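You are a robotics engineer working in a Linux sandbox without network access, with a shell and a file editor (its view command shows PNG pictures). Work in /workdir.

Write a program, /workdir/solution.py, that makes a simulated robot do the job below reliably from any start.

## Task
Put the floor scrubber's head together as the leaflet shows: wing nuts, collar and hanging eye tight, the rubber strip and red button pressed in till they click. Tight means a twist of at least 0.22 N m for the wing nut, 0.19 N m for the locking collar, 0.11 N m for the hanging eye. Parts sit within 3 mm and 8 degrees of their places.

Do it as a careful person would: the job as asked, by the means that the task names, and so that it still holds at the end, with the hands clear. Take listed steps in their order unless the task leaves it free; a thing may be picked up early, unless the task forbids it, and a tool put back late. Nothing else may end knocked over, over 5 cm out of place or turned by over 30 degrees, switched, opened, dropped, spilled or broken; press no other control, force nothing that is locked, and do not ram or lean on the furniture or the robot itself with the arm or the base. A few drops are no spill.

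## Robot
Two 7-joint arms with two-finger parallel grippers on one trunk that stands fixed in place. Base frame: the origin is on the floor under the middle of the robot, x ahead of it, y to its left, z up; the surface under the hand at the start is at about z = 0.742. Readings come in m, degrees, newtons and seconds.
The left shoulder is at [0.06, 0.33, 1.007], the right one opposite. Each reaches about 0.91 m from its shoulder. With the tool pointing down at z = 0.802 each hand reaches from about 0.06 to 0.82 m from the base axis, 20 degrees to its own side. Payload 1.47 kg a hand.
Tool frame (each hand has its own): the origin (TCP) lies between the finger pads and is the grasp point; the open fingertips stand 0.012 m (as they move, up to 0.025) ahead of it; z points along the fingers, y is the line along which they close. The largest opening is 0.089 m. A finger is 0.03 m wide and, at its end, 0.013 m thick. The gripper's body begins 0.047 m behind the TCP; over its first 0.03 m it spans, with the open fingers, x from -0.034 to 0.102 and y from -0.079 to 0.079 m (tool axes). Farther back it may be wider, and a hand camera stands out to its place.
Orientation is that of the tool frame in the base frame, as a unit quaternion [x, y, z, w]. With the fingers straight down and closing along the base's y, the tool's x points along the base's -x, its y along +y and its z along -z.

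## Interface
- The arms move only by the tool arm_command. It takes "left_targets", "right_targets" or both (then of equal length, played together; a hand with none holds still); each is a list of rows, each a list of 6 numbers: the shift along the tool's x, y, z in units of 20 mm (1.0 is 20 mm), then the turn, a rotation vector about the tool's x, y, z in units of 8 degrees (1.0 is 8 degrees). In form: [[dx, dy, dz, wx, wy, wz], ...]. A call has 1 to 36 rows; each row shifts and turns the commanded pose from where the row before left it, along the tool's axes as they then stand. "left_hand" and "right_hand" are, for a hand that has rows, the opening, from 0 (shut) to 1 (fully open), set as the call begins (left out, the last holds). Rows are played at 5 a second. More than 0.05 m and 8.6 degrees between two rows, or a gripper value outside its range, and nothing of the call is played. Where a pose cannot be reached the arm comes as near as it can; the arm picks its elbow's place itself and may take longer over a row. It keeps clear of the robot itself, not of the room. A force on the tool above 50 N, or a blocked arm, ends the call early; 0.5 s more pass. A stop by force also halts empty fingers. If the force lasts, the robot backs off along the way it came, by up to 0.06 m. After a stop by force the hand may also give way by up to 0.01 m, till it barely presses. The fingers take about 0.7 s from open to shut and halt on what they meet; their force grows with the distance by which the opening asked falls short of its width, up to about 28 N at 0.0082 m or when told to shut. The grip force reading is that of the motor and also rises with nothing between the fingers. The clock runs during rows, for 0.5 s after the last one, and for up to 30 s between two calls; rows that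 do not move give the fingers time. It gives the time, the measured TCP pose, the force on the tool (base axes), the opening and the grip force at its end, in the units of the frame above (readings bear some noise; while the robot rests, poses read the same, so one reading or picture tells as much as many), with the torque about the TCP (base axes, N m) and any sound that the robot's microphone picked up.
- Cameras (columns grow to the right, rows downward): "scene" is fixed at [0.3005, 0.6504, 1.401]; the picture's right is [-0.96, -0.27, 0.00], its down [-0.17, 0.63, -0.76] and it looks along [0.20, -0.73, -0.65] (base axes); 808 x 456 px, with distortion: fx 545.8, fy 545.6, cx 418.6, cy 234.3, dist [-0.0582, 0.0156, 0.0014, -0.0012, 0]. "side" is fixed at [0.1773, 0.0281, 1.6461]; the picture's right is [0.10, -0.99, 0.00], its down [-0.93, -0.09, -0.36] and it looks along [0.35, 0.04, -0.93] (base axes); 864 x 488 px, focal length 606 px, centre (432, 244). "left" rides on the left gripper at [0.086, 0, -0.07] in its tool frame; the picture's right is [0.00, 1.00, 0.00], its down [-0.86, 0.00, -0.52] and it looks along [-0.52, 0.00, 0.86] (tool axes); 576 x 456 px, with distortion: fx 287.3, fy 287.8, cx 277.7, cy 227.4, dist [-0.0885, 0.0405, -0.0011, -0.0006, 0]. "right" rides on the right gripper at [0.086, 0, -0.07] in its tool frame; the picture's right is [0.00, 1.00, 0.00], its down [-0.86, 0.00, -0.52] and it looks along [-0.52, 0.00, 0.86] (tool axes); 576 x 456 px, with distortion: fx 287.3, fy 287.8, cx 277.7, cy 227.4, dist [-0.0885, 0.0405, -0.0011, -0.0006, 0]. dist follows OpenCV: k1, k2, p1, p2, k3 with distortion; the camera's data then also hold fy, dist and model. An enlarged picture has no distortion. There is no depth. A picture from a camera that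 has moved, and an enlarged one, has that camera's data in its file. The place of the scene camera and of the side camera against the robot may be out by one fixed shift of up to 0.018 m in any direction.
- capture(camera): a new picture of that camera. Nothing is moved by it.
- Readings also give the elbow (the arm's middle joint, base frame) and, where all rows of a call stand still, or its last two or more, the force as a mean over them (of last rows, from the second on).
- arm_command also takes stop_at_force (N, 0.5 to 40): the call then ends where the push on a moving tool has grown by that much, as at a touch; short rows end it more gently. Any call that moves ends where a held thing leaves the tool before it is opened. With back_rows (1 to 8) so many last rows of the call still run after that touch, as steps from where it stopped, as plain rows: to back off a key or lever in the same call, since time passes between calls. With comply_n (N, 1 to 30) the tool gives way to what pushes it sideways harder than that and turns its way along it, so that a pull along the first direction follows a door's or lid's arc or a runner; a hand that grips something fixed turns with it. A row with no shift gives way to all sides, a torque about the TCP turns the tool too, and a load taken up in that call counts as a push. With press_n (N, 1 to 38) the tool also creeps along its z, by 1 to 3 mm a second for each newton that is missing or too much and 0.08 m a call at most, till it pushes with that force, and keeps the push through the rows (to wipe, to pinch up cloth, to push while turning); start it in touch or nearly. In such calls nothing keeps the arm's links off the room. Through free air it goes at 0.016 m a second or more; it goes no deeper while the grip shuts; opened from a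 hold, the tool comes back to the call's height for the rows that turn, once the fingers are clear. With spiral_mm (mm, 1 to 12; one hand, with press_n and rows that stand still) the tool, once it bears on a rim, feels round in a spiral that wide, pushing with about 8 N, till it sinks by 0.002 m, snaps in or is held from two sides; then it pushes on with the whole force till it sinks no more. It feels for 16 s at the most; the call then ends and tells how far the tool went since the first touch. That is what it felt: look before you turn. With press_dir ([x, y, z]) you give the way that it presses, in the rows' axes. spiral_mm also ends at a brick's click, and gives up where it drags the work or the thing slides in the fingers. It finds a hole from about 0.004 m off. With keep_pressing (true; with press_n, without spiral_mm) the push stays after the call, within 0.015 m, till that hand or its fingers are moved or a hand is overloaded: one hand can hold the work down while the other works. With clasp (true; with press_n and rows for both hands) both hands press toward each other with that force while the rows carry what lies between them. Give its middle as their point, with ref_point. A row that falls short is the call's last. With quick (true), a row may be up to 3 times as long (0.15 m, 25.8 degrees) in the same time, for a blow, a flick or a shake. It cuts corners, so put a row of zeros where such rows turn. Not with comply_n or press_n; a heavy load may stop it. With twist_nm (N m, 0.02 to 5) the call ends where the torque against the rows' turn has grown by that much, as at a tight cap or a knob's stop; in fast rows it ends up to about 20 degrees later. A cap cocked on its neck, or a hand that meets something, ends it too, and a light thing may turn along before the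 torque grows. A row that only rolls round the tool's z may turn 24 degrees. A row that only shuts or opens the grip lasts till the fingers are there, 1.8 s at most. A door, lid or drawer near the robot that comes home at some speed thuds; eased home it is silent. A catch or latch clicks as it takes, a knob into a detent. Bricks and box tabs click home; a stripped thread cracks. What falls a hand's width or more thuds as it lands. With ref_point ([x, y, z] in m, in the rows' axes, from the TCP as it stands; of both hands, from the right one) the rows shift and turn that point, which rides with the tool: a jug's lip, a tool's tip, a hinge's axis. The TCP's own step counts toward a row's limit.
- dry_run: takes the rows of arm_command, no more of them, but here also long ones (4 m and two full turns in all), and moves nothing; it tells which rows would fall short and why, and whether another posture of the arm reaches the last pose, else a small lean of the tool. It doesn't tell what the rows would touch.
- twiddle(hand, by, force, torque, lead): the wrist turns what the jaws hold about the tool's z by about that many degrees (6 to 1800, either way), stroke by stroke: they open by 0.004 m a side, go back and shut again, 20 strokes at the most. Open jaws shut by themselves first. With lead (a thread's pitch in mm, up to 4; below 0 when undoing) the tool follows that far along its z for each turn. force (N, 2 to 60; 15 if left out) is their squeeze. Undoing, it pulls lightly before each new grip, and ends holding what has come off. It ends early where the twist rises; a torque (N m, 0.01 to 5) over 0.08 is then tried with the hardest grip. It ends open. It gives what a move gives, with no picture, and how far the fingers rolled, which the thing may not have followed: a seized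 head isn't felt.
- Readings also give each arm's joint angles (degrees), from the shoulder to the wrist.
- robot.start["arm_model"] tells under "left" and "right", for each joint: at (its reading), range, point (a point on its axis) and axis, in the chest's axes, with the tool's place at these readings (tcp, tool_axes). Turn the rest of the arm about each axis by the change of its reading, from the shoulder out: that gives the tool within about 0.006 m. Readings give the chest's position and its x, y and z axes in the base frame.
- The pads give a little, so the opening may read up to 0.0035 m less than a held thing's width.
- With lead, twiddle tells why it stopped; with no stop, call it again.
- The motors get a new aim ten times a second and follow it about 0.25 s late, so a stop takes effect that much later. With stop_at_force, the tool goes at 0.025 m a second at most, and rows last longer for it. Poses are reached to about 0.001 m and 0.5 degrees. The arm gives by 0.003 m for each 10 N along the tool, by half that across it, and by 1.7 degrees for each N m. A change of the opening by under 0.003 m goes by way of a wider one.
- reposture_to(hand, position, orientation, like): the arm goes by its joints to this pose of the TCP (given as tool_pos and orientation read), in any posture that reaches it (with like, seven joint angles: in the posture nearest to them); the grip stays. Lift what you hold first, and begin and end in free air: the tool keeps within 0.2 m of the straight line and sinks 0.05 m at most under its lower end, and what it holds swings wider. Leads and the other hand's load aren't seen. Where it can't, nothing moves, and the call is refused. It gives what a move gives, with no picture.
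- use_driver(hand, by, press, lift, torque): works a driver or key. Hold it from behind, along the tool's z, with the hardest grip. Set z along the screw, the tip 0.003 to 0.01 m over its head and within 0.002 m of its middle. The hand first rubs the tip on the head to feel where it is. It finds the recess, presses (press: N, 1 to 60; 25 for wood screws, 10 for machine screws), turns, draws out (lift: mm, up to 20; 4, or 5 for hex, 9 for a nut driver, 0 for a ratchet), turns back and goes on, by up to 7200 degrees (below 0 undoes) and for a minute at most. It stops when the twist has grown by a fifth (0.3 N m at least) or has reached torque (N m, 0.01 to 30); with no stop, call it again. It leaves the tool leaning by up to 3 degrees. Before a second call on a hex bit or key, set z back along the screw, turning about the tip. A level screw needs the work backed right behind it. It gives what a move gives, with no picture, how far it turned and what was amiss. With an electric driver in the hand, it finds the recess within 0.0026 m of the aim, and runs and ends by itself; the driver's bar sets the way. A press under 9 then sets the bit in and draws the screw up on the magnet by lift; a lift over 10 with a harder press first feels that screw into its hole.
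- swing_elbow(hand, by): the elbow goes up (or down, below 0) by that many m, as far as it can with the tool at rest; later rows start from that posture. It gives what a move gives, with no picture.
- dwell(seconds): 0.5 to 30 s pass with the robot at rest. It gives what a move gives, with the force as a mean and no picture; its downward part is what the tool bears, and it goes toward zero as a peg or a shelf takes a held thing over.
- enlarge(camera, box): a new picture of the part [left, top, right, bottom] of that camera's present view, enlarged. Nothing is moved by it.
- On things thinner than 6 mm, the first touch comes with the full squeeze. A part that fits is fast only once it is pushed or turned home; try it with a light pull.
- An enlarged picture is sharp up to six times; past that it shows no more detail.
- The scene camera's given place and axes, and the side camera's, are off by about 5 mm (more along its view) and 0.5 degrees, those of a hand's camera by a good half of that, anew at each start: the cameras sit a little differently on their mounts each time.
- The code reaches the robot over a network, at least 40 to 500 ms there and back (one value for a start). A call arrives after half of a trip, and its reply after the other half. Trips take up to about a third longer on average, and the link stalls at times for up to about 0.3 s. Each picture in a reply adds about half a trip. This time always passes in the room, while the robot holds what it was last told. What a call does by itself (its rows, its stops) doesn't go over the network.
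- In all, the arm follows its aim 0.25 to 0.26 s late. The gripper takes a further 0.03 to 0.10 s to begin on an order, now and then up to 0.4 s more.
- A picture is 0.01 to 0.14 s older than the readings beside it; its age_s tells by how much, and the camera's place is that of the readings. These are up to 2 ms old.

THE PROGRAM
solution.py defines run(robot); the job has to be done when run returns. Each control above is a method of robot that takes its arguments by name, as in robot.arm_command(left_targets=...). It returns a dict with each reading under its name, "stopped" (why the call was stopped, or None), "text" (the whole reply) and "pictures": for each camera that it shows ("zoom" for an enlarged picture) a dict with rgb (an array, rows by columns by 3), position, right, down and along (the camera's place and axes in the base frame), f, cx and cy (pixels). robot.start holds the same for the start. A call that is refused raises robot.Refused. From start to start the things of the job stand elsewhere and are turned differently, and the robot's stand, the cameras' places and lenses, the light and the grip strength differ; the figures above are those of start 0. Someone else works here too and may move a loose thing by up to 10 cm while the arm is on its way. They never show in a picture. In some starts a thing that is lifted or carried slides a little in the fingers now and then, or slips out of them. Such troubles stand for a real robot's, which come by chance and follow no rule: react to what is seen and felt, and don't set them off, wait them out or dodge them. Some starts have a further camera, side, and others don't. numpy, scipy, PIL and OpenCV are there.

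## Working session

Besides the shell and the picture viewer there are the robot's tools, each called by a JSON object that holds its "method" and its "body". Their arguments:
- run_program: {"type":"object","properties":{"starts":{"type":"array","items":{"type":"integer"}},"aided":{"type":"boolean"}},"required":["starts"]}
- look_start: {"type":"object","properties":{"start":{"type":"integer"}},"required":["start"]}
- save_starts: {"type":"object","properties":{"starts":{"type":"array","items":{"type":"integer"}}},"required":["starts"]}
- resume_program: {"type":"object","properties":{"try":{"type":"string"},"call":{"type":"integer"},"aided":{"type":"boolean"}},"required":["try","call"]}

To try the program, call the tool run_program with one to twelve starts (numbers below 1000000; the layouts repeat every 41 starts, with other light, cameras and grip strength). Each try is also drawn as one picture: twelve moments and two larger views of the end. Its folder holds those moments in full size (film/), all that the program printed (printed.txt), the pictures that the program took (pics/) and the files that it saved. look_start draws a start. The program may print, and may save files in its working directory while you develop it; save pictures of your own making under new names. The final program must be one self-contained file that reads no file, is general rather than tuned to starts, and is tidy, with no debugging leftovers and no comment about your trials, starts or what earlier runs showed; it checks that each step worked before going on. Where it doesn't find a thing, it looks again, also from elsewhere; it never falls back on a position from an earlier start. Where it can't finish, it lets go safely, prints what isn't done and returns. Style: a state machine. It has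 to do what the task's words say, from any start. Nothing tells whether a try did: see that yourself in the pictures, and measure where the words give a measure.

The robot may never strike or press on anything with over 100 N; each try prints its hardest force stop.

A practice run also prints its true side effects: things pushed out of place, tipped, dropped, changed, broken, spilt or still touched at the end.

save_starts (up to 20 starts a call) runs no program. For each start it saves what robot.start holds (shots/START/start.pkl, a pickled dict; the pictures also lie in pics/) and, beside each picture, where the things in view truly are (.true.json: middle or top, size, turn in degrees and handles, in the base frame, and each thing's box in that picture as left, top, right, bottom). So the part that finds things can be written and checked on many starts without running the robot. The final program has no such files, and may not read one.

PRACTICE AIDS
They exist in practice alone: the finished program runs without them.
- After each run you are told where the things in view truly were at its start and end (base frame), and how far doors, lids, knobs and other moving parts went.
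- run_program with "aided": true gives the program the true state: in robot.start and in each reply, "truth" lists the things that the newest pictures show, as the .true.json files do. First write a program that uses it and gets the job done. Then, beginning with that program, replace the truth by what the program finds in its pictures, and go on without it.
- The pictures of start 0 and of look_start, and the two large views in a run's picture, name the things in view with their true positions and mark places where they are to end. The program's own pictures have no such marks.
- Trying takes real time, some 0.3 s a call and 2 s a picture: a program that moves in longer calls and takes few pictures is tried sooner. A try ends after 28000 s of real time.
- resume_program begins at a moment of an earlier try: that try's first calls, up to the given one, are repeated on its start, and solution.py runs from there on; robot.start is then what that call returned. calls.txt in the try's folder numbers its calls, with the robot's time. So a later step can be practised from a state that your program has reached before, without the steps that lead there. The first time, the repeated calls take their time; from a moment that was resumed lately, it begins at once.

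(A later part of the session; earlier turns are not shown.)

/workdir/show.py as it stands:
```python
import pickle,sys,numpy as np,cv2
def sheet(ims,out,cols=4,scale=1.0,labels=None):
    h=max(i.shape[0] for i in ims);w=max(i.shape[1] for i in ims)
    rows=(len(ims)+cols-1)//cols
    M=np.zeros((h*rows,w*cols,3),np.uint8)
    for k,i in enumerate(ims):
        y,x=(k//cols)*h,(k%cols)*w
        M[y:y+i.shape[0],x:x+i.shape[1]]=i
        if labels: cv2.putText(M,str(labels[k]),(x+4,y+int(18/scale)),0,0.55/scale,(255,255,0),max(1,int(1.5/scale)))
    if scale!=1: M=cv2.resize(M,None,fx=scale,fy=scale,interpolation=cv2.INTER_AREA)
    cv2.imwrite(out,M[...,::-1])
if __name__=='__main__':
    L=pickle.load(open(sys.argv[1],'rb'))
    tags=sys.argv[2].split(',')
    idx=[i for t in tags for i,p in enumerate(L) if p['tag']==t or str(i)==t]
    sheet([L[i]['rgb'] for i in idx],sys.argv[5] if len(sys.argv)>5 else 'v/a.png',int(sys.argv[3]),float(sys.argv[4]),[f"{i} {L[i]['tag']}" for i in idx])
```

```bash
cd /workdir; cat src/p70_job.py
```

```text
# ---------------------------------------------------------------- the job

MOST_SETBACKS = 10
MOST_HOPS = 18


class State(Enum):
    """Each state is the method of Job of that name, which gives the state that follows."""
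    SURVEY = 'survey'
    CALIBRATE = 'calibrate'
    SORT = 'sort'
    CHOOSE = 'choose'
    LOOK = 'look'
    PLAN = 'plan'
    MAKE_ROOM = 'make_room'
    PICK = 'pick'
    SET_DOWN = 'set_down'
    CARRY = 'carry'
    INSERT = 'insert'
    INSERT_STRIP = 'insert_strip'
    CHECK = 'check'
    SCREW = 'screw'
    PRESS = 'press'
    RECOVER = 'recover'
    FINISH = 'finish'


class Job:
    def __init__(self, robot):
        readings = dict(robot.start)
        self.arms = [Arm(robot, side, readings) for side in ('left', 'right')]
        self.world = World(self.arms)
        self.part = self.world.parts[0]
        self.setbacks = self.surveys = self.stopovers = 0
        self.calibrated = self.lost = self.room_made = False
        self.scans, self.views, self.doubted = {}, [], []
        self.way = self.origin = self.holder = self.block_goal = None

    def run(self):
        state = State.SURVEY
        while state:
            try:
                state = getattr(self, state.value)()
            except Setback as setback:
                print(f'{self.part.name}, {state.value}: {setback}')
                self.setbacks += 1
                self.lost |= setback.lost
                state = State.RECOVER if self.setbacks < MOST_SETBACKS else State.FINISH

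    # ---- moves and looks that the states share

    def travel(self, arm, goal, opening=None, without=None):
        """Takes a hand to a frame, after parking the other one unless that steadies the block."""
        other = self.arms[arm is self.arms[0]]
        if other is not self.holder:
            self.park(other)
        self.cross(arm, goal, opening, without)

    def cross(self, arm, goal, opening=None, without=None):
        frames = clear_way(self.world, arm, goal, opening, without) if self.world.board else arm.route(goal)
        arm.go(*frames, opening=None if arm.load else opening, rest=2)

    def park(self, arm):
        parked = arm.frame(np.array([0.42, arm.sign * 0.42, 1.06]), 0)
        if arm.aim.gap(parked)[0] > 0.02:
            self.cross(arm, parked)

    def visit(self, points, without=None, seen=(), arms=None, **options):
        """Brings a hand camera close to the points; gives that arm."""
        arm, tool = viewpoint(self.world, arms or self.arms, points, without, [view.camera.p for view in seen], **options)
        self.travel(arm, tool, LOOKING_OPENING)
        return arm

    def sight_block(self, arm, spot):
        """Finds the block anew from where the hand is; gives the views, that of the spot on the block first."""
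        world = self.world
        views = [arm.look(world.block(spot), 0.075)] + [arm.look(world.block((x, 0, 0)), 0.1) for x in (-0.1, 0.1)]
        quality, pose = find_level(BLOCK_KIND, world.block, views, 0.012, 4, world.solids()[1:])
        if quality < 0.3:
            raise Setback('the block is not where it was', lost=True)
        world.block = pose
        return views

    def sight_load(self, arm):
        """Finds how the held part sits in the fingers now."""
        pose = arm.pose @ arm.load.pose
        pinched = Pose(pose(self.way.grasp.point), arm.pose.R)
        others = [solid for solid in self.world.solids() if solid[0] is not self.part.shape]
        pose = find_in_hand(self.part.kind, pose, pinched, arm.look_over(self.part.shape, pose, 0.012), others)
        arm.load = arm.load._replace(pose=arm.pose.inv @ pose)

    def sight_seat(self, arm):
        """Finds the part's seat anew, unless the camera sees the block's top at too flat an angle."""
        world, base = self.world, self.part.base
        if self.sees_from_above(arm, arm.pose):
            views = self.sight_block(arm, self.part.seat(self.part.entry * Z))
            if base:
                plate = fit(PLATE, world.block @ base.seated, views, (0.6, 0.6, 0, 0, 0, 0.6), FINE, world.solids(base)[1:])
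                base.seated = world.block.inv @ plate

    def sees_from_above(self, arm, tool):
        return angle(tool(arm.mount.p) - self.world.seat(self.part).p, Z) < 58

    def holding(self, arm, pose):
        """The tool's frame that puts the held part at a pose over its seat."""
        return self.world.block @ Pose(self.part.seat.p, self.way.goal.pose.R) @ pose @ arm.load.pose.inv

    def held_pose(self, arm):
        """Where the held part is over its seat."""
        return (self.world.block @ Pose(self.part.seat.p, self.way.goal.pose.R)).inv @ arm.pose @ arm.load.pose

    def let_go(self, arm):
        """Opens the fingers a little, if they hold anything, and lifts them off."""
        arm.load = None
        if arm.squeezing:
            arm.grip(arm.width + 8 * MM)
        if arm is self.holder:
            self.holder = None
        if arm.pose.p[2] < 0.92:
            arm.move(arm.drawn_in(lifted(arm.pose, HOVER)), step=0.012)

    def steady(self, arm, hold, opening):
        """Grips the block by its end."""
        self.travel(arm, lifted(self.world.block @ hold, HOVER), opening)
        self.sight_block(arm, hold.p)
        if arm.feel(self.world.block @ hold, 4, 5 * MM):
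            raise Setback('something is in the way beside the block', lost=True)
        self.holder = arm
        if abs(arm.grip(0) - 0.0575) > 4 * MM:
            raise Setback('the fingers missed the block', lost=True)

    # ---- finding everything

    def survey(self):
        """Scans the bench with both hand cameras, each time from slightly different places."""
        dx, dy = 0.04 * turn(Z, 120 * self.surveys)[0, :2] * bool(self.surveys)
        self.surveys += 1
        for arm, y in zip(self.arms, (0.22, -0.10)):
            area = np.array(list(itertools.product(np.linspace(0.43, 0.79, 7), y + np.linspace(-0.28, 0.28, 10), [0.75])))
            near, far = np.array([0.55 + dx, y + dy, 1.09]), np.array([0.62 - abs(dx), y - dy, 1.08])
            self.scans[arm] = []
            for tool in (arm.frame(near, -140 * arm.sign), arm.frame(far, -heading(far - arm.shoulder), unit(0.1 * X - Z))):
                self.travel(arm, arm.drawn_in(tool), 0.0)
                self.scans[arm].append(arm.scan(area, 2.7))
        views = sum(self.scans.values(), [])
        blocks = search(BLOCK_KIND, BLOCK_KIND.stances(BLOCK_LEVEL - 0.0225), views, (0.47, -0.25), (0.78, 0.33), count=3)
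        if not blocks:
            raise Setback('the block was not seen', lost=True)
        self.world.block = best_fit(BLOCK_KIND, blocks, views, LEVEL)[1] if self.calibrated else blocks[0]
        if not self.calibrated:
            level = BOARD_KIND.around(Pose(BOARD_LEVEL * Z), 4)
            self.world.board = search(BOARD_KIND, level, views, (0.5, -0.15), (0.75, 0.25), [(BLOCK, self.world.block)])[0]
        self.lost = False
        return State.SORT if self.calibrated else State.CALIBRATE

    def calibrate(self):
        """Measures how each camera sits on its hand, by looking at the block from three sides."""
        world = self.world
        for arm in self.arms[::-1]:
            along = arm.sign * np.sign(world.block.R[1, 0]) * X
            views, guesses = [], []
            for spin in np.array([-105, 0, 105]) * arm.sign:
                self.visit(world.block([0.03 * along]), arms=[arm], distance=0.1, spins=(spin - 15, spin, spin + 15))
                pair = [arm.look(world.block(x * along), 0.11) for x in (0.09, -0.04)]
                views += pair
                guesses += [find_level(BLOCK_KIND, world.block, pair, 0.016, 4)[1]] * 2
            block, mount = calibrate(BLOCK, guesses, views)
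            if min(agreement(BLOCK, block, views[k:k + 2]) for k in (0, 2, 4)) < 0.35:
                raise Setback('the views of the block do not agree', lost=True)
            world.block, arm.mount = block, mount
            for view in self.scans[arm]:
                view.mount = mount
        block = [(BLOCK, world.block)]
        world.board = find_level(BOARD_KIND, world.board, sum(self.scans.values(), []), 0.015, 2, block)[1]
        top = world.board(list(itertools.product(np.linspace(-0.1, 0.1, 20), np.linspace(-0.22, 0.22, 44), [0])))
        for arm, scans in self.scans.items():
            tones = np.concatenate([view.tones_at(top)[view.sees(top, block)] for view in scans])
            arm.wood = arm.wood + np.median(tones, axis=0)[1:]
            for view in scans:
                view.adjust(arm.mount, arm.wood)
        self.calibrated = True
        return State.SORT

    def sort(self):
        dropped = self.part.kind if self.origin else None
        sort_out(self.world, sum(self.scans.values(), []), self.doubted, dropped)
        return State.CHOOSE

    def choose(self):
        """Goes on with the first part of the leaflet that is not done."""
        part = next((part for part in self.world.parts if not part.done), None)
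        if part is None:
            return State.FINISH
        if part is not self.part:
            self.part, self.setbacks, self.stopovers, self.room_made, self.origin = part, 0, 0, False, None
        return State.CHECK if part.seated else State.LOOK

    # ---- taking a part to its seat

    def look(self):
        """Measures the loose part closely, from two sides."""
        part = self.part
        if not part.lying:
            raise Setback('it was not seen', lost=True)
        self.views = []
        for _ in range(2):
            arm = self.visit(part.lying(part.shape.skin), part, self.views)
            self.views += arm.look_over(part.shape, part.lying, 0.03)
        quality, pose = find_part(part.kind, part.lying, self.views, self.world.solids(part))
        if quality < 0.25:
            self.doubted.append((part.kind, part.lying(part.shape.centre)))
            raise Setback('it is not where it was seen', lost=True)
        part.lying = pose
        return State.PLAN

    def followable(self, ways, frame):
        """The first of the ways that the arm can really follow; after setbacks the very first are passed over."""
        passed = None
        for count, way in enumerate(itertools.islice(ways, 20)):
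            start = picking_frame(way.arm, self.part.lying, way.grasp, way.start)
            ends = [frame @ pose @ way.grasp.tool for pose in way.goal.passes]
            if way.arm.can_follow(lifted(start, HOVER), start, lifted(ends[0], HOVER), *ends):
                passed = way
                if count >= self.setbacks - 1:
                    break
        return passed

    def plan(self):
        """Chooses hand and grasp: straight to the seat if that can be, else by way of a stopover."""
        world, part = self.world, self.part
        self.way = self.followable(carries_to_seat(world, part), world.block)
        cost = self.way.cost if self.way else np.inf
        if cost > 12 and not self.room_made and world.block.gap(part.lying)[0] < 0.18:
            self.block_goal, eased = elbow_room(world, part)
            if eased < cost - 4:
                return State.MAKE_ROOM
        if not self.way and self.stopovers < 4:
            self.stopovers += 1
            self.way = self.followable(detours(world, part), Pose())
        if not self.way:
            raise Setback('no hand can take it as it lies', lost=True)
        return State.PICK

    def make_room(self):
        """Slides the block a little away from the part."""
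        self.room_made = True
        shift = self.block_goal.p - self.world.block.p
        options = [(cost, arm, hold, opening) for arm in self.arms for cost, hold, opening in holds(self.world, arm)[:1]]
        if options:
            _, arm, hold, opening = min(options, key=lambda option: option[0])
            self.steady(arm, hold, opening)
            arm.feel(arm.pose.shifted(shift), 10, 3 * MM)
            self.world.block = arm.pose @ hold.inv
            self.world.block = Pose([*self.world.block.p[:2], BLOCK_LEVEL], turn(Z, heading(self.world.block.R[:, 0])))
            self.let_go(arm)
            self.sight_block(arm, hold.p)
        return State.LOOK

    def pick(self):
        """Takes a last look from just above the part, comes down on it feeling its way, grips and lifts."""
        part, (_, arm, grasp, start, goal) = self.part, self.way
        self.travel(arm, lifted(picking_frame(arm, part.lying, grasp, start), HOVER), grasp.opening)
        views, others = arm.look_over(part.shape, part.lying, 0.02), self.world.solids(part)
        part.lying = fit(part.shape, part.lying, views + self.views, (0.7, 0.7, 0.5, 0, 0, 2), FINE, others)
        shown = np.any([view.sees(part.lying(part.shape.skin), others) for view in views], axis=0).mean()
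        if shown > 0.4 and merit(part.kind, part.lying, views, others) < 0.13:
            raise Setback('it has been moved', lost=True)
        tool = picking_frame(arm, part.lying, grasp, start)
        if not arm.feel(lifted(tool, 5 * MM), 3, 4 * MM):
            arm.feel(tool, 2.5)
        if arm.pose.gap(tool)[0] > 3.5 * MM:
            raise Setback('the fingers met something on the way down')
        if abs(arm.grip(0) - grasp.width) > min(3.5 * MM, 0.6 * grasp.width):
            raise Setback('the fingers did not close on it as expected')
        held = arm.pose.inv @ part.lying.spun(start[0])
        point = held(grasp.point)
        held = held.turned(swing(held.R @ grasp.tool.R[:, 1], Y), point).shifted(-point[1] * Y)
        arm.load, self.origin, part.lying = Load(part.shape, held, arm.width), arm.pose @ held, None
        arm.clicked = False
        arm.go(lifted(tool, HOVER), step=0.007, rest=2)
        self.sight_load(arm)
        return State.SET_DOWN if goal.side is None else State.CARRY

    def put_down(self, arm, pose):
        """Sets the held part down at a pose on the bench."""
        tool = pose @ arm.load.pose.inv
        self.travel(arm, lifted(tool, HOVER))
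        if not arm.feel(lifted(tool, 5 * MM), 3, 4 * MM):
            arm.feel(lifted(tool, -1.5 * MM), 2)
        self.part.lying = arm.pose @ arm.load.pose
        self.let_go(arm)

    def set_down(self):
        self.put_down(self.way.arm, self.way.goal.pose)
        return State.LOOK

    def carry(self):
        """Brings the part over its seat, and measures both there."""
        world, part, arm = self.world, self.part, self.way.arm
        over = Pose((part.entry + 0.016) * Z)
        if not self.sees_from_above(arm, self.holding(arm, over)):
            self.visit(world.seat(part)([part.entry * Z]), arms=[arm], distance=0.09)
            self.sight_seat(arm)
            self.sight_load(arm)
        self.travel(arm, self.holding(arm, over))
        self.sight_seat(arm)
        self.sight_load(arm)
        if arm.strain(self.holding(arm, Pose()), slack=0.008) == np.inf:
            raise Setback('it has turned too far in the fingers')
        return State.INSERT_STRIP if part.shape is STRIP else State.INSERT

    def release_in_seat(self, arm):
        part, height = self.part, self.held_pose(arm).p[2]
        part.seated = Pose(part.seat.p + min(height, part.rest) * Z, self.way.goal.pose.R)
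        part.fast = arm.clicked
        self.let_go(arm)
        return State.CHECK

    def insert(self):
        """Lowers the part into its seat; where it meets the rim, lifts it, measures again and tries close by."""
        part, arm = self.part, self.way.arm
        for hop in range(MOST_HOPS):
            aside = 0.4 * MM * np.sqrt(max(hop - 1, 0)) * turn(Z, 137.5 * hop)[0]
            arm.go(self.holding(arm, Pose(aside + (part.entry + 2.5 * MM) * Z)), step=0.008)
            bottom = self.holding(arm, Pose(aside + (part.rest - 0.7 * MM) * Z))
            arm.feel(bottom, 2)
            if part.enough < self.held_pose(arm).p[2] < part.entry - 1.5 * MM:
                arm.feel(bottom, 5)
            if self.held_pose(arm).p[2] < part.enough:
                return self.release_in_seat(arm)
            arm.go(self.holding(arm, Pose((part.entry + 5 * MM) * Z)), step=0.005, rest=2)
            if hop % 3 == 0:
                self.sight_seat(arm)
            self.sight_load(arm)
        arm.go(self.holding(arm, Pose((part.entry + 0.016) * Z)))
        raise Setback('it does not go in')

    def insert_strip(self):
        """Sets one corner into the slot, squares the strip up in it, slides it to the end and lowers the rest."""
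        part, arm, side = self.part, self.way.arm, self.way.goal.side

        def at(along, aside, height, pitch=STRIP_PITCH, roll=STRIP_ROLL):
            return self.holding(arm, strip_by_corner(side, along, aside, height, pitch, roll))

        for _ in range(4):
            arm.go(at(4, -1.4, 10), at(4, -1.4, 3), step=0.006)
            arm.feel(at(4, -1.4, -4), 2)
            touch = self.held_pose(arm)((-0.1, side * 2.9 * MM, 0))[2] / MM
            arm.move(at(4, 1.4, touch - 0.7), at(4, 0.6, -3.5, roll=0), step=1 * MM, twist=2.5)
            arm.move(at(-2.5, 0.3, -3.5, roll=0), step=2 * MM)
            arm.move(at(-2.5, 0.2, -3.5, 0, 0), twist=0.7)
            arm.feel(at(-2.5, 0.2, -11.5, 0, 0), 7)
            self.sight_load(arm)
            if arm.clicked or self.held_pose(arm)([(-0.1, 0, 0), (0.1, 0, 0)])[:, 2].max() < part.enough:
                return self.release_in_seat(arm)
            arm.go(lifted(arm.pose, 0.022), step=0.005, rest=2)
            self.sight_seat(arm)
            self.sight_load(arm)
        raise Setback('it does not go in')

    # ---- making it fast

    def check(self):
        """Looks from two sides at how the part sits, and tells from that what is left to do."""
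        world, part, views = self.world, self.part, []
        for _ in range(2):
            arm = self.visit((world.block @ part.seated)(part.shape.skin[part.shape.skin[:, 2] > 0.012]), part, views)
            views += self.sight_block(arm, part.seated(part.shape.centre))[:3 if part.shape.radius > 0.05 else 1]
        quality, seated = find_seated(world, part, views)
        height = seated.p[2]
        if quality < 0.2 or np.linalg.norm((seated.p - part.seat.p)[:2]) > 2.5 * MM or angle(seated.axis, Z) > 7 \
                or height > part.enough + 1 * MM:
            if not part.engaged:
                part.lying, part.seated = world.block @ seated, None
            raise Setback('it does not sit in its seat', lost=part.engaged)
        part.seated = Pose(seated.p, turn(Z, heading(seated.R[:, 0])))
        if not part.fast and (part.thread or part.pressed_at):
            return State.SCREW if part.thread else State.PRESS
        if height > part.home + 1.8 * MM:
            part.fast = False
            if not part.engaged:
                part.lying, part.seated = world.block @ seated, None
            raise Setback('it is not fully home')
        part.seated.p[2], part.done = part.home, True
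        return State.CHOOSE

    def screw(self):
        """Turns the part down by half turns, while the other hand steadies the block, until the twist is there."""
        world, part, thread = self.world, self.part, self.part.thread
        ways = screwings(world, part)
        if not ways:
            raise Setback('the hands have no room to turn it', lost=True)
        _, worker, holder, hold, opening, axis, last = ways[min(self.setbacks // 2, len(ways) - 1)]
        self.steady(holder, hold, opening)
        height = part.seated.p[2]

        def at(spin):
            return turning_frame(worker, part, world.seat(part)(height * Z), spin, axis)

        wings = heading((world.block @ part.seated).R[:, 0]) - heading(at(0).R[:, 0])
        spin = last + 180 - (0 if part.kind.round else (last - wings) % 180)
        self.travel(worker, lifted(at(spin), HOVER), thread.opening * MM)
        self.sight_block(worker, part.seated.p)
        if worker.feel(at(spin), 4, 4 * MM):
            raise Setback('the fingers met something on the way down')
        part.engaged, turns, twists = True, 0.0, []
        while not part.fast:
            if turns > (part.rest - part.home) / (thread.pitch * MM) + 3:
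                raise Setback('it does not get tight')
            if abs(worker.grip(0) - thread.width * MM) > 0.5 * thread.width * MM:
                raise Setback('the fingers did not close on it as expected')
            part.fast = self.stroke(worker, last, height - part.home < 0.7 * thread.pitch * MM, twists)
            now = worker.spin(worker.pose)
            turns += (spin - now) / 360
            height, spin = max(height - thread.pitch * MM * (spin - now) / 360, part.home), now
            part.seated = Pose(part.seat.p + height * Z, turn(Z, heading(world.block.R.T @ worker.pose.R[:, 0])))
            if not part.fast and spin < last + 4:
                worker.turn_back(lifted(at(spin), BACKSTROKE_LIFT), at(spin + 180), thread.opening * MM)
                spin += 180
        self.let_go(worker)
        self.cross(worker, worker.drawn_in(lifted(worker.pose, 0.03)))
        self.let_go(holder)
        return State.CHECK

    def stroke(self, arm, last, near_home, twists):
        """Turns the gripped part as far as the spin `last`, in small steps once it is snug; tells whether it is tight.

        `twists` are those measured since it became snug.
        """
        thread = self.part.thread
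        if not twists and not arm.roll(arm.spin(arm.pose) - last, thread.pitch * MM, 8 if near_home else 20, twist_nm=0.12):
            if arm.twist(1) < 0.12:
                return False
        while True:
            twists.append(arm.twist(3))
            if twists[-1] > thread.twist or (len(twists) >= 8 and np.mean(twists[-8:]) > 0.8 * thread.twist):
                return True
            if len(twists) >= 6 and max(twists[-6:]) < 0.07:
                twists.clear()
                return False
            if arm.spin(arm.pose) < last + 4:
                return False
            arm.roll(5, 0, 5)

    def press(self):
        """Presses on the part with shut fingers, harder each time, until it clicks."""
        world, part = self.world, self.part
        for force, point in itertools.product((10, 25), part.pressed_at):
            ways = pressings(world, part, point)
            if not ways:
                raise Setback('no hand has room to press it', lost=True)
            _, arm, tool = ways[0]
            self.travel(arm, lifted(tool, 0.02), 0.0)
            arm.clicked, part.engaged = False, True
            arm.go(lifted(tool, 4 * MM), step=0.008)
            arm.feel(lifted(tool, part.home - part.seated.p[2] - 0.4 * MM * force - 2 * MM), force)
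            arm.go(lifted(tool, 0.02), step=0.012)
            if arm.clicked:
                break
        part.fast = True
        return State.CHECK

    # ---- when things go wrong, and the end

    def recover(self):
        """Puts back what is held and frees the hands; then looks for whatever has been lost sight of."""
        for arm in sorted(self.arms, key=lambda arm: arm is self.holder):
            if arm.load:
                arm.move(arm.drawn_in(lifted(arm.pose, 0.02)), step=0.007)
                self.put_down(arm, self.origin)
            self.let_go(arm)
        return State.SURVEY if self.lost else State.CHOOSE

    def finish(self):
        """Leaves the hands empty and clear, and tells what is not done."""
        for arm in sorted(self.arms, key=lambda arm: arm is self.holder):
            if arm.load:
                arm.move(arm.pose.shifted((BOARD_LEVEL - arm.pose.p[2]) * Z), step=3 * MM, stop_at_force=3)
            self.let_go(arm)
        for arm in self.arms:
            try:
                self.park(arm)
            except Setback:
                arm.move(arm.drawn_in(lifted(arm.pose, 0.1)))
        missing = [part.name for part in self.world.parts if not part.done]
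        print('Not done: ' + ', '.join(missing) if missing else 'The scrubber head is put together.')


def run(robot):
    Job(robot).run()
```

```bash
cd /workdir; cat src/p50_parts.py src/p55_sight.py
```

```text
# ---------------------------------------------------------------- the leaflet's parts (mm)

# A way of pinching a part: the point between the pads, the tool's axes, the width there,
# how far behind the fingertips and towards the camera the point best lies, and how poor a choice it is.
Pinch = namedtuple('Pinch', 'point axes width depth across cost', defaults=(0, 0))
# A thread's pitch, the twist that is aimed at (N m), and how the part is turned: the fingertips' height on it,
# its width there, and the opening with which the fingers can turn back around it.
Thread = namedtuple('Thread', 'pitch twist tips width opening')

ANY_TURN, HALF_TURNS = range(0, 360, 15), (0, 180)
ACROSS, ALONG = DOWNWARD, turn(Z, 90) @ DOWNWARD


class Grasp:
    """The tool's frame on a part, leaning about the line along which the fingers close (above 0, camera up)."""

    def __init__(self, pinch, lean, across, depth):
        self.point, self.width = np.array(pinch.point) * MM, pinch.width * MM
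        self.opening = self.width + 7 * MM
        R = pinch.axes @ turn(Y, lean)
        self.tool = Pose(self.point - R @ [across * MM, 0, fingertip(self.width) - depth * MM], R)
        self.cost = (pinch.cost + max(lean / 10, -lean / 7) + ((across - pinch.across) / 6) ** 2
                     + 4 * (1 - depth / pinch.depth))


def grasps(pinches, leans=(0, 8, 16, 24, 33, 42, 50, 57)):
    """All grasps that the pinches allow, best first."""
    return sorted((Grasp(pinch, lean, across, depth) for pinch in pinches for lean in {*leans, *np.negative(leans)}
                   for across in (0, 5, -5, 9, -9, 12.5, -12.5) for depth in {pinch.depth, min(pinch.depth, 5), 2.5}),
                  key=lambda grasp: grasp.cost)


def pinches_from_above(shape, pose):
    """The ways in which upright fingers can close on a shape as it lies, without squeezing it out."""
    pinches = []
    for yaw in range(0, 360, 15):
        axes = pose.R.T @ turn(Z, yaw) @ DOWNWARD
        q = shape.corners @ axes / MM
        ends = [q[side * q[:, 1] > (side * q[:, 1]).max() - 0.5].mean(0) for side in (1, -1)]
        skew = angle(ends[0] - ends[1], Y)
        if skew < 12 and np.ptp(q[:, 1]) < 60:
            pinches.append(Pinch(axes @ np.mean(ends, axis=0), axes, np.ptp(q[:, 1]), 5, cost=skew / 3))
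    return pinches


class Part:
    """A part with its place on the block, and how far it has got.

    `heights` are those of its foot over the block's top: where it meets its seat, where it is safely in,
    where it comes to rest, and where it is home. `lying` is its pose while it is loose, and `seated`
    its pose on the block once it is in. It is `engaged` once turning or pressing has begun, and `fast` when that is over.
    """

    def __init__(self, kind, place, heights, pinches, alike=ANY_TURN, seatings=ANY_TURN, base=None, thread=None,
                 pressed_at=()):
        self.kind, self.shape, self.name = kind, kind.shape, kind.name
        self.place, self.base = Pose(np.r_[place, 0] * MM), base
        self.entry, self.enough, self.rest, self.home = np.array(heights) * MM
        self.alike, self.seatings = alike, seatings
        self.thread, self.pressed_at = thread, [np.array(point) * MM for point in pressed_at]
        self.grasps = grasps(pinches)
        self.lying = self.seated = None
        self.engaged = self.fast = self.done = False

    @property
    def seat(self):
        """The frame under its axis on the block's top, in the block's frame."""
        if self.base:
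            return Pose(self.base.seated.p * [1, 1, 0], turn(Z, heading(self.base.seated.R[:, 0])))
        return self.place


def leaflet():
    """The parts in the order of the leaflet."""
    plate = Part(PLATE_KIND, (0, -7), (20.1, 6, 0, 0),
                 [Pinch((0, 0, 32), turn(Z, yaw) @ ACROSS, 31, 12) for yaw in range(0, 180, 30)], HALF_TURNS, HALF_TURNS)
    nuts = [Part(NUT_KIND, stud, (20.1, 16.5, 12, 5),
                 [Pinch((0, 0, 14), ALONG, 33.8, 8), Pinch((0, 0, 17.5), ALONG, 33.4, 3, cost=6),
                  Pinch((0, 0, 15.5), ACROSS, 2.8, 4.5, 5, 4), Pinch((0, 0, 17), ACROSS, 2.8, 3.5, 5, 6)], HALF_TURNS,
                 thread=Thread(1.0, 0.36, 6, 11.8, 40)) for stud in STUDS]
    collet = Part(COLLET_KIND, (0, -7), (44, 39, 35.5, 32), [Pinch((0, 0, 12), ACROSS, 30.4, 3)], base=plate)
    collar = Part(COLLAR_KIND, (0, -7), (53, 47, 44, 35),
                  [Pinch((0, 0, 11), ACROSS, 39.5, 7), Pinch((0, 0, 17), ACROSS, 39.5, 4, cost=3)], base=plate,
                  thread=Thread(3.0, 0.3, 6, 39.5, 48))
    eye = Part(EYE_KIND, EYE_HOLE, (0, -3.3, -5, -9),
               [Pinch((0, 0, 23.5), ALONG, 25.5, 6.5), Pinch((0, 0, 23.5), ACROSS, 4.6, 6.5, 9, 6)], HALF_TURNS,
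               thread=Thread(1.5, 0.21, 17, 4.6, 34))
    button = Part(BUTTON_KIND, BUTTON_HOLE, (0, -3.5, -7.3, -8),
                  [Pinch((0, 0, 12.5), ACROSS, 17.8, 3.5), Pinch((0, 0, 15.3), ACROSS, 17.8, 2.5, cost=6)],
                  pressed_at=[(0, 0, 18.1)])
    strip = Part(STRIP_KIND, (0, SLOT_Y), (0, -3, -10, -10),
                 [Pinch((-x, 0, z), turn(Z, yaw) @ ACROSS, 6, 4.5, cost=abs(x - 36) / 4 + (z - 20.5) / 2 + yaw / 90)
                  for x in (36, 43) for z in (20.5, 23.5) for yaw in (0, 180)], HALF_TURNS, HALF_TURNS,
                 pressed_at=[(36, 0, 32), (-36, 0, 32)])
    return [plate, *nuts, collet, collar, eye, button, strip]


STRIP_PITCH, STRIP_ROLL = 6, 10


def strip_by_corner(side, along, aside, height, pitch, roll):
    """The strip over its slot, tipped so that one corner leads; that corner's place is given from its own end place."""
    corner = np.array([-100, side * 2.9, 0])
    return (Pose((corner + [along, side * aside, height]) * MM, turn(Y, -pitch) @ turn(X, -side * roll))
            @ Pose(-corner * MM))


# ---------------------------------------------------------------- where things are

class Room:
    """The boxes that a hand has to keep clear of."""

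    def __init__(self, boxes):
        self.axes = np.float32(np.hstack([frame.R for frame, _, _ in boxes]))
        self.origins = np.float32(np.concatenate([frame.p @ frame.R for frame, _, _ in boxes]))
        self.rounding = np.float32([rounding for _, _, rounding in boxes])[:, None]
        self.cores = np.float32([half - [rounding, rounding, 0] for _, half, rounding in boxes])[..., None]

    def gaps(self, points):
        """The distance of the nearest point from each box."""
        q = np.abs(self.axes.T @ np.float32(points).T - self.origins[:, None]).reshape(len(self.cores), 3, -1)
        q = np.maximum(q - self.cores, 0) ** 2
        return np.sqrt((np.maximum(np.sqrt(q[:, 0] + q[:, 1]) - self.rounding, 0) ** 2 + q[:, 2]).min(1))

    def crowding(self, points):
        """A cost for passing close by things; infinite for a touch."""
        gaps = self.gaps(points)
        return np.inf if gaps.min() < 0.4 * MM else float(6 * (np.maximum(1 - gaps / (7 * MM), 0) ** 2).sum())


class World:
    """What has been seen of the board, the block and the parts."""

    def __init__(self, arms):
        self.arms, self.parts = arms, leaflet()
        self.board = self.block = None

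    def seat(self, part):
        return self.block @ part.seat

    def assembly(self, without=None):
        """The parts on the block, as (shape, pose) pairs."""
        return [(part.shape, self.block @ part.seated) for part in self.parts if part.seated and part is not without]

    def loose(self, without=None):
        return [(part.shape, part.lying) for part in self.parts if part.lying and part is not without]

    def solids(self, without=None):
        """All that can hide something."""
        held = [(arm.load.shape, arm.pose @ arm.load.pose) for arm in self.arms if arm.load]
        return [(BLOCK, self.block)] + self.assembly(without) + self.loose(without) + held

    def assembly_boxes(self, without=None):
        return [piece for shape, pose in self.assembly(without) for piece in moved(shape.boxes, pose)]

    def boxes(self, without=None, block=True):
        """The ground first, then all that stands on it; the block with its parts may be left out."""
        boxes = moved(GROUND, self.board, -1.5 * MM) + moved(HOLDERS, self.board, 1 * MM)
        boxes += moved(LEAFLETS + OTHER_JOBS, self.board, 4 * MM)
        boxes += [piece for shape, pose in self.loose(without) for piece in moved(shape.boxes, pose, 1.2 * MM)]
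        return boxes + moved(BLOCK.boxes, self.block) + self.assembly_boxes(without) if block else boxes

    def room(self, arm, without=None):
        """The room for one arm, with the other hand in it."""
        other = self.arms[arm is self.arms[0]]
        return Room(self.boxes(without) + moved(hand_boxes(other.width), other.pose, 3 * MM))


# ---------------------------------------------------------------- telling where things are from the views

def best_fit(kind, starts, views, leeway, others=()):
    """Of the fits from these first guesses the one that the views bear out best, as (merit, pose)."""
    poses = [fit(kind.shape, fit(kind.shape, start, views, leeway, COARSE, others), views, leeway, FINE, others)
             for start in starts]
    return max(((merit(kind, pose, views, others), pose) for pose in poses), key=lambda found: found[0],
               default=(0.0, None))


def find_level(kind, guess, views, reach, degrees, others=()):
    """A thing that stays level and is within some reach and turn of a guess, as (merit, pose)."""
    middle = guess(kind.shape.centre)
    starts = search(kind, kind.around(guess, degrees), views, middle - reach, middle + reach, others, 2)
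    return best_fit(kind, [guess] + starts, views, LEVEL, others)


def settle(kind, start, views, others):
    """A loose part, fitted in all ways and then laid exactly as it can rest, if it is that nearly; as (merit, pose)."""
    shape = kind.shape
    pose = fit(shape, start, views, UPRIGHT, (1.5, 1.0), others)
    pose = fit(shape, pose, views, FREE, (1.5,) + FINE, others)
    tilt = angle(pose.axis, Z)
    up = min((turn(X, side * way)[2] for way, _ in kind.ways for side in (1, -1)), key=lambda v: angle(v, pose.R[2]))
    if kind.round and 20 < tilt < 160:
        up = unit(pose.R[2] * [1, 1, 0])
        way = np.radians(min((way for way, _ in kind.ways), key=lambda way: abs(way - tilt)))
        up = up * np.sin(way) + Z * np.cos(way)
    found = [pose]
    if angle(up, pose.R[2]) < 9:
        rested = pose.turned(swing(pose.R @ up, Z), pose(shape.centre))
        found.insert(0, fit(shape, rested, views, UPRIGHT, FINE[1:], others))
    merits = [merit(kind, pose, views, others) for pose in found]
    k = int(merits[-1] > 1.08 * merits[0])
    return merits[k], found[k]


def find_part(kind, guess, views, others):
    """A loose part at or near a guess, however it lies, as (merit, pose)."""
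    middle, foot = guess(kind.shape.centre), guess(kind.shape.corners)[:, 2].min()
    stances = kind.stances(foot if foot > BOARD_LEVEL + 0.02 else BOARD_LEVEL)
    starts = [guess] + search(kind, stances, views, middle - 0.02, middle + 0.02, others, 4)
    quality, pose = max((settle(kind, start, views, others) for start in starts), key=lambda found: found[0])
    if quality < 0.55:
        tipped = [pose.turned(turn(pose.R @ turn(Z, yaw)[0], 18), pose(kind.shape.centre)) for yaw in range(0, 360, 60)]
        quality, pose = max([(quality, pose)] + [settle(kind, start, views, others) for start in tipped],
                            key=lambda found: found[0])
    return quality, pose


def candidates(world, kind, views, on_block):
    """Where parts of a kind may lie, on the bench or also on the block, as (merit, pose) pairs."""
    others = [(BLOCK, world.block)] + world.assembly()
    if kind is STRIP_KIND:
        in_clips = find_level(kind, world.board @ CLIPS, views, 0.012, 2, others)
        if in_clips[0] > 0.12:
            return [in_clips]
    starts = search(kind, kind.stances(BOARD_LEVEL), views, world.board((-0.12, -0.335, 0)),
                    world.board((0.105, 0.385, 0)), others, 14)
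    if on_block:
        corners = world.block(BLOCK.corners)
        starts += search(kind, kind.stances(BLOCK_LEVEL + 2 * MM), views, corners.min(0), corners.max(0), (), 6)
    found = []
    for start in starts:
        showing = [view for view in views if view.sees(start(kind.shape.skin), others).mean() > 0.3]
        if showing:
            found.append(settle(kind, start, showing, others))
    return found


def sort_out(world, views, doubted, dropped=None):
    """Gives each part that is still loose its likeliest place; two things cannot be in the same place."""
    wanted = [part for part in world.parts if not part.seated]
    found = []
    for kind in dict.fromkeys(part.kind for part in wanted):
        for quality, pose in candidates(world, kind, views, kind is dropped):
            doubts = sum(k is kind and np.linalg.norm(pose(kind.shape.centre) - place) < 0.015 for k, place in doubted)
            found.append((quality * 0.6 ** doubts, kind, pose))
    for part in wanted:
        part.lying = None
    for quality, kind, pose in sorted(found, key=lambda item: -item[0]):
        vacant = [part for part in wanted if part.kind is kind and not part.lying]
        taken = Room(world.boxes()[len(GROUND):])
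        if vacant and quality > 0.1 and np.mean([taken.gaps([point]).min() == 0 for point in pose(kind.shape.skin)]) < 0.3:
            vacant[0].lying = pose
    nuts = [part for part in wanted if part.kind is NUT_KIND and part.lying]
    for part, pose in zip(nuts, sorted((part.lying for part in nuts), key=lambda pose: world.block.inv(pose.p)[0])):
        part.lying = pose


def find_in_hand(kind, pose, pinched, views, others):
    """A held part that is at or near a pose; `pinched` is the tool's frame moved to the point between the pads."""
    shape = kind.shape
    spin = 8 if shape is PLATE else 1.5
    snug = fit(shape, pose, views, (0.3, 0.1, 0.3, 1, 3, spin), FINE, others, pinched)
    quality = agreement(shape, snug, views, others)
    if quality > 0.5 and np.linalg.norm(snug(pose.inv(pinched.p)) - pinched.p) < 0.7 * MM:
        return snug
    slides = [(x, 0, z, 0, 0, 0) for x in (-3, 0, 3) for z in (-3, 0, 3, 7)]
    turns = [(0, 0, 0, 0, y, 0) for y in (-24, -12, -5, 5, 12, 24)] + [(0, 0, 0, 0, 0, z * spin) for z in (-1.5, 1.5)]
    starts = [pinched @ Pose().nudged(np.r_[step[:3] * MM, np.radians(step[3:])]) @ pinched.inv @ pose
              for step in np.array(slides + turns)]
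    loose = [fit(shape, start, views, (1.5, 0.15, 2, 2, 8, spin), (2.0,) + FINE[:-1], others, pinched) for start in starts]
    best = max(loose, key=lambda found: agreement(shape, found, views, others))
    return best if agreement(shape, best, views, others) > max(quality + 0.04, 0.3) else snug


def find_seated(world, part, views):
    """A part in its seat, as (merit, pose on the block)."""
    heights = np.linspace(part.home, part.enough, int((part.enough - part.home) / (4 * MM)) + 2)
    yaws = (0,) if part.kind.round or part.seatings is HALF_TURNS else range(0, 180, 20)
    guesses = [world.block @ Pose(part.seat.p + height * Z, part.seated.R).spun(yaw) for height in heights for yaw in yaws]
    others, spin = world.solids(part), 15 if len(yaws) > 1 else 1
    rough = [fit(part.shape, guess, views, (0.3, 0.3, 3, 0, 0, spin), (2.0, 1.0), others) for guess in guesses]
    best = max(rough, key=lambda pose: agreement(part.shape, pose, views, others, 0.4 * MM))
    best = fit(part.shape, best, views, (0.7, 0.7, 2, 2, 2, spin), FINE, others)
    return merit(part.kind, best, views, others), world.block.inv @ best
```

```bash
cd /workdir; cat src/p60_plan.py; cat dev.py lv.py
```

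```text
# ---------------------------------------------------------------- choosing how to do things

HOVER, BACKSTROKE_LIFT = 0.035, 0.006

# `start` is the turn of the part about its axis under which the grasp holds, and an outward tilt of the hand.
Carry = namedtuple('Carry', 'cost arm grasp start goal')
# A part's end pose, poses through which it passes, and the side on which it leads into a seat (None if it is no seat).
Goal = namedtuple('Goal', 'pose passes side')
Screwing = namedtuple('Screwing', 'cost worker holder hold opening axis last_spin')


def lifted(tool, height):
    """The tool raised along its pads, so that the fingers slide off what lies between them."""
    closing = tool.R[:, 1]
    return tool.shifted(height * unit(Z - closing[2] * closing))


def easiest(arm, room, grasp, choices):
    """Of (cost, label, frames of the tool) the one with the least strain and crowding, as (cost, label)."""
    costs = [cost + max(arm.strain(tool, HOVER) + 8 * abs(tool.R[2, 1]) for tool in tools) for cost, _, tools in choices]
    best, dots = (np.inf, None), hand_dots(round(grasp.width, 3), round(grasp.opening, 3))
    for k in np.argsort(costs):
        _, label, tools = choices[k]
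        if costs[k] >= best[0] - 0.2:
            break
        best = min(best, (costs[k] + max(room.crowding(tool(dots)) for tool in tools), label), key=lambda b: b[0])
    return best


def seat_goals(part):
    """The ways in which the part can go into its seat, in the block's frame."""
    seats = [part.seat.spun(yaw) for yaw in part.seatings]
    deep = Pose((part.enough - 1 * MM) * Z)
    if part.shape is STRIP:
        return [Goal(seat, [seat @ deep, seat @ strip_by_corner(side, 4, 0, -1, STRIP_PITCH, STRIP_ROLL)], side)
                for seat in seats for side in (1, -1)]
    return [Goal(seat, [seat @ deep], 0) for seat in seats]


def picking_frame(arm, lying, grasp, start):
    yaw, tilt = start
    pose = lying.spun(yaw)
    tool, point = pose @ grasp.tool, pose(grasp.point)
    return tool.turned(swing(-Z, arm.leaning(point, tilt)), point) if tilt else tool


def carries(world, lying, part, choice, turns, goals, frame, placings):
    """Ways of taking a part that lies so to one of the goals in a frame, with a choice of grasps; easiest first.

    `placings` keeps what has been worked out about these goals.
    """
    room, ready = Room(world.boxes(without=part)), []
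    starts = list(itertools.product(turns, (0, 4) if turns is HALF_TURNS else (0,)))
    for grasp, arm in itertools.product(choice, world.arms):
        while ready and ready[0][0] + ready[0][-1].grasp.cost < 2 * grasp.cost + 2:
            yield heapq.heappop(ready)[-1]
        if placings.get((arm, grasp), (0,))[0] == np.inf:
            continue
        picking, start = easiest(arm, room, grasp, [(start[1] / 2, start, [picking_frame(arm, lying, grasp, start)])
                                                    for start in starts])
        if picking == np.inf:
            continue
        if (arm, grasp) not in placings:
            placings[arm, grasp] = easiest(arm, room, grasp, [(0, goal, [frame @ pose @ grasp.tool for pose in goal.passes])
                                                              for goal in goals])
        placing, goal = placings[arm, grasp]
        cost = grasp.cost + picking + placing
        if cost < np.inf:
            heapq.heappush(ready, (cost, id(grasp), arm.side, Carry(cost, arm, grasp, start, goal)))
    while ready:
        yield heapq.heappop(ready)[-1]


def carries_to_seat(world, part, lying=None, placings=None):
    return carries(world, lying or part.lying, part, part.grasps, part.alike, seat_goals(part), world.block,
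                   {} if placings is None else placings)


def stopovers(world, part):
    """Poses on free patches of the board in which the part could be set down, the most upright first."""
    room = Room(world.boxes(without=part)[len(GROUND):])
    spots = [world.board((x, y, 0)) for x in (-0.075, -0.055, -0.035, 0.0) for y in np.arange(-0.2, 0.21, 0.02)]
    freedom = [min(room.gaps([spot + 5 * MM * Z]).min() - part.shape.radius, 0.03) - 0.03 * abs(spot[1]) - 0.1 * spot[0]
               for spot in spots]
    chosen = []
    for k in np.argsort(freedom)[::-1]:
        if len(chosen) < 3 and all(np.linalg.norm(spots[k] - spot) > 0.05 for spot in chosen):
            chosen.append(spots[k])
    now = angle(part.lying.axis, Z)
    tilts = [way for way, _ in part.kind.ways if way < now + 25 and (way or now < 45 or part.shape is not EYE)]
    poses = [resting(part.shape, turn(Z, yaw) @ turn(X, tilt), BOARD_LEVEL).shifted(spot * [1, 1, 0])
             for tilt in tilts for spot in chosen for yaw in (-90, -45, -135)[:1 if part.kind.round and not tilt else 3]]
    return [pose for pose in poses if room.gaps(pose(part.shape.dots)).min() > 4 * MM]


def detours(world, part):
    """Ways of taking the part to a stopover: to those from which it can reach its seat first, then to any other."""
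    from_above = grasps(pinches_from_above(part.shape, part.lying), (0, 16, 33))
    onward, others = {}, []

    def ways_to(pose):
        goals = [Goal(pose.spun(yaw), [pose.spun(yaw)], None) for yaw in part.alike]
        ways = [carry for choice, turns in ((part.grasps, part.alike), (from_above, [0]))
                for carry in itertools.islice(carries(world, part.lying, part, choice, turns, goals, Pose(), {}), 2)]
        return sorted(ways, key=lambda carry: carry.cost)

    for pose in stopovers(world, part):
        if next(carries_to_seat(world, part, pose, onward), None):
            yield from ways_to(pose)
        else:
            others.append(pose)
    for pose in others:
        yield from ways_to(pose)


def elbow_room(world, part):
    """A place for the block a little further from the part, and the cost of taking the part to its seat then."""
    away = -np.sign(world.block.inv(part.lying(part.shape.centre))[1]) * world.block.R[:, 1]
    trial = copy.copy(world)
    trial.block = world.block.shifted(0.02 * away)
    dots = trial.block(BLOCK.dots[BLOCK.dots[:, 2] < 0])
    if Room(world.boxes(block=False)[len(GROUND):]).gaps(dots).min() < 4 * MM:
        return None, np.inf
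    carry = next(carries_to_seat(trial, part), None)
    return trial.block, carry.cost if carry else np.inf


def holds(world, arm):
    """How the arm can steady the block by the end on its own side: (cost, frame on the block, opening), easiest first."""
    end = Pose().spun(0 if arm.sign * world.block.R[1, 0] > 0 else 180)
    room, options = Room(world.boxes(block=False) + world.assembly_boxes()), []
    for x, z, lean, opening in itertools.product((122, 130, 112), (-2, 5, 11), (50, 57, 40), (0.072, 0.066)):
        hold = end @ Pose((x * MM, 0, z * MM), turn(Y, lean) @ DOWNWARD)
        tool = world.block @ hold
        cost = arm.strain(tool, HOVER) + abs(x - 122) / 10 + (z + 2) / 5 + abs(lean - 50) / 10 + (opening < 0.07)
        options.append((cost + room.crowding(tool(hand_dots(opening))), hold, opening))
    return sorted((option for option in options if option[0] < np.inf), key=lambda option: option[0])


def turning_frame(arm, part, foot, spin, axis):
    """The tool with its fingertips on the axis of a threaded part whose foot is at that point."""
    return arm.frame(foot + part.thread.tips * MM * Z - fingertip(part.thread.width * MM) * axis, spin, axis)


def screwings(world, part):
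    """Ways of turning a part by half turns with one hand while the other steadies the block, easiest first."""
    foot, opened = world.seat(part)(part.home * Z), hand_dots(part.thread.opening * MM)
    dots = np.r_[hand_dots(part.thread.width * MM), opened - BACKSTROKE_LIFT * Z]
    spins, options = np.arange(-145, 146, 10), []
    for worker, holder in (world.arms, world.arms[::-1]):
        for holding, hold, opening in holds(world, holder)[:4]:
            if np.linalg.norm(hold.p - part.seat.p) < 0.1:
                continue
            room = Room(world.boxes(without=part) + moved(hand_boxes(0.058), world.block @ hold, 5 * MM))
            for lean in (0, 3, 6, 9, 12):
                axis = worker.leaning(foot, lean)
                tools = [turning_frame(worker, part, foot, spin, axis) for spin in spins]
                costs = [worker.strain(tool, HOVER) for tool in tools]
                costs = [cost + room.crowding(tool(dots)) if cost < np.inf else cost for cost, tool in zip(costs, tools)]
                strokes = sliding_window_view(costs, 19).max(1) + [room.crowding(tool(opened)) for tool in tools[18:]]
                options.append(Screwing(holding + strokes.min() + lean / 2, worker, holder, hold, opening, axis,
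                                        spins[strokes.argmin()]))
    return sorted((option for option in options if option.cost < np.inf), key=lambda option: option.cost)


def pressings(world, part, point):
    """Frames in which shut fingers can press on a point of a seated part, easiest first."""
    spot, options = (world.block @ part.seated)(point), []
    room = Room(world.boxes(without=part))
    for arm, spin, lean in itertools.product(world.arms, range(-135, 136, 15), (0, 8, 16, 24)):
        axis = arm.leaning(spot, lean)
        tool = arm.frame(spot - fingertip(0) * axis, spin, axis)
        cost = arm.strain(tool, HOVER) + lean / 4 + 3 * np.linalg.norm(spot - arm.aim.p)
        if cost < np.inf:
            options.append((cost + room.crowding(tool(hand_dots(0.0)) - 2 * MM * Z), arm, tool))
    return sorted((option for option in options if option[0] < np.inf), key=lambda option: option[0])


def viewpoint(world, arms, points, without=None, seen=(), distance=0.07, spins=range(-135, 136, 15)):
    """The arm and frame from which the points show best, from another side than from the places in `seen`."""
    middle, options = points.mean(0), []
    for arm, spin, lean, further in itertools.product(arms, spins, (0, 15, 30), (0, 0.03, 0.06)):
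        R = arm.frame(middle, spin, arm.leaning(middle, lean)).R
        tool = Pose(middle - R @ [0.012, 0, distance + further], R)
        sight = tool(arm.mount.p) - middle
        cost = (arm.strain(tool) + lean / 15 + further / 0.02 + max(0, angle(sight, Z) - 38) / 6
                + abs(spin - arm.spin(arm.aim)) / 120 + 3 * np.linalg.norm(tool.p - arm.aim.p)
                + sum(max(0, 42 - angle(sight, eye - middle)) / 4 for eye in seen))
        options.append((cost, arm, tool))
    room, solids, best = Room(world.boxes()), world.solids(without), (np.inf, None, None)
    for cost, arm, tool in sorted(options, key=lambda option: option[0]):
        if cost >= best[0]:
            break
        if room.gaps(tool(arm.dots(LOOKING_OPENING))).min() > 15 * MM:
            eye = tool(arm.mount.p)
            hidden = np.any([shape.hides(pose.inv(eye), pose.inv(points)) for shape, pose in solids], axis=0)
            best = min(best, (cost + 12 * hidden.mean(), arm, tool), key=lambda option: option[0])
    if best[0] == np.inf:
        raise Setback('no hand can get a close view', lost=True)
    return best[1:]


def clear_way(world, arm, goal, opening, without=None):
    """Frames that lead up, across and down to the goal, as low as keeps the hand clear of everything."""
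    room, dots = world.room(arm, without), np.r_[arm.dots(), arm.dots(opening)]
    needed = min(15 * MM, *(0.7 * room.gaps(end(dots)).min() for end in (arm.aim, goal)))
    far = np.linalg.norm((goal.p - arm.aim.p)[:2]) > 0.03
    for level in np.arange(0.85 if far else 0.8, 1.15, 0.02):
        ends = [arm.drawn_in(end.shifted(max(level - end.p[2], 0) * Z)) for end in (arm.aim, goal)]
        frames = arm.route(*ends, goal)
        steps = (a.towards(b, share) for a, b in zip((arm.aim, *frames), frames)
                 for share in np.linspace(0, 1, len(rows_between(a, b, 0.015)) + 1)[1:])
        if all(room.gaps(tool(dots)).min() >= needed for tool in steps):
            return frames
    raise Setback(f'the {arm.side} hand has no clear way', lost=True)
"""dev helper: execs all src parts into this namespace"""
import glob,pickle,sys,os,time
for _f in sorted(glob.glob('/workdir/src/p*.py')): exec(compile(open(_f).read(),_f,'exec'))
from show import sheet
np.set_printoptions(precision=2,suppress=True,linewidth=170)
def draw(view,items,others=()):
    im=view.rgb.copy()
    for k,(shape,pose) in enumerate(items):
        px=view.contour(shape,pose,others)[1]
        for a in px: cv2.circle(im,tuple(int(x) for x in np.round(a*16)),16,[(0,255,255),(255,0,255),(0,255,0),(255,255,0)][k%4],-1,cv2.LINE_AA,4)
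    return im
_c,_s=np.cos(np.radians(31.17)),np.sin(np.radians(31.17))
NOM=Pose([0.086,0,-0.07],np.array([[0,1,0],[-_c,0,-_s],[-_s,0,_c]]).T)
def mountx(x): return NOM@Pose(np.array(x[3:])*MM,Rotation.from_rotvec(np.array(x[:3])*MM).as_matrix())
def pstr(p): return f"{p.p*1000} yaw {heading(p.R[:,0]):.1f} tilt {angle(p.axis,Z):.1f}"
def unpack(l):
    raw=l['raw'] if l['raw'].ndim==3 else cv2.imdecode(l['raw'],1)
    v=View(dict(rgb=raw,f=l['f'],cx=l['centre'][0]+.5,cy=l['centre'][1]+.5),Pose(*l['tool']),Pose(*l['mount']),l.get('wood',np.array([.14,.19])))
    if 'width' in l: v.blind=[(FINGER,v.tool@f) for f in fingers(l['width'])]
    v.side=l.get('side'); v.tag=l['tag']
    return v
def survey(s):
    L,T=pickle.load(open(sorted(glob.glob(f'/workdir/runs/*_start{s}/survey.pkl'))[-1],'rb'))
    return [unpack(l) for l in L],T
def ortho(v,z=.744,x0=.38,x1=.86,y0=-.42,y1=.56,px=0.001):
    ys,xs=np.meshgrid(np.arange(y1,y0,-px),np.arange(x1,x0,-px))
    P=np.stack([xs,ys,np.full_like(xs,z)],-1); return cv2.remap(v.rgb,v.project(P).astype(np.float32),None,cv2.INTER_LINEAR)
"""lv.py run ids [cols scale] : draw logged fits"""
from dev import *
import dev
def load(run): return pickle.load(open(sorted(glob.glob(f'/workdir/runs/{run}*/log.pkl'))[-1] if '_' not in run else f'/workdir/runs/{run}/log.pkl','rb'))
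def views_of(e):
    V=[]
    for l in e['views']:
        v=View(dict(rgb=cv2.imdecode(l['raw'],1),f=l['f'],cx=l['centre'][0]+.5,cy=l['centre'][1]+.5),Pose(*l['tool']),Pose(*l['mount']),l['wood']); v.blind=[(FINGER,Pose(*b)) for b in l['blind']]; V.append(v)
    return V
def others_of(e): return [(getattr(dev,n),Pose(p,R)) for n,p,R in e['others']]
if __name__=='__main__':
    ims=[];lab=[]
    for spec in sys.argv[1].split('+'):
        run,ids=spec.split(':'); L=load(run)
        for i in ids.split(','):
            i,*ks=i.split('.'); e=L[int(i)]
            for k,v in enumerate(views_of(e)):
                if ks and str(k) not in ks: continue
                ims.append(draw(v,[(getattr(dev,e['shape']),Pose(*e['pose']))],others_of(e))); lab.append(f"{i}.{k} {e['tag']}")
    sheet(ims,'v/a.png',int(sys.argv[2]) if len(sys.argv)>2 else 4,float(sys.argv[3]) if len(sys.argv)>3 else .6,lab)
```

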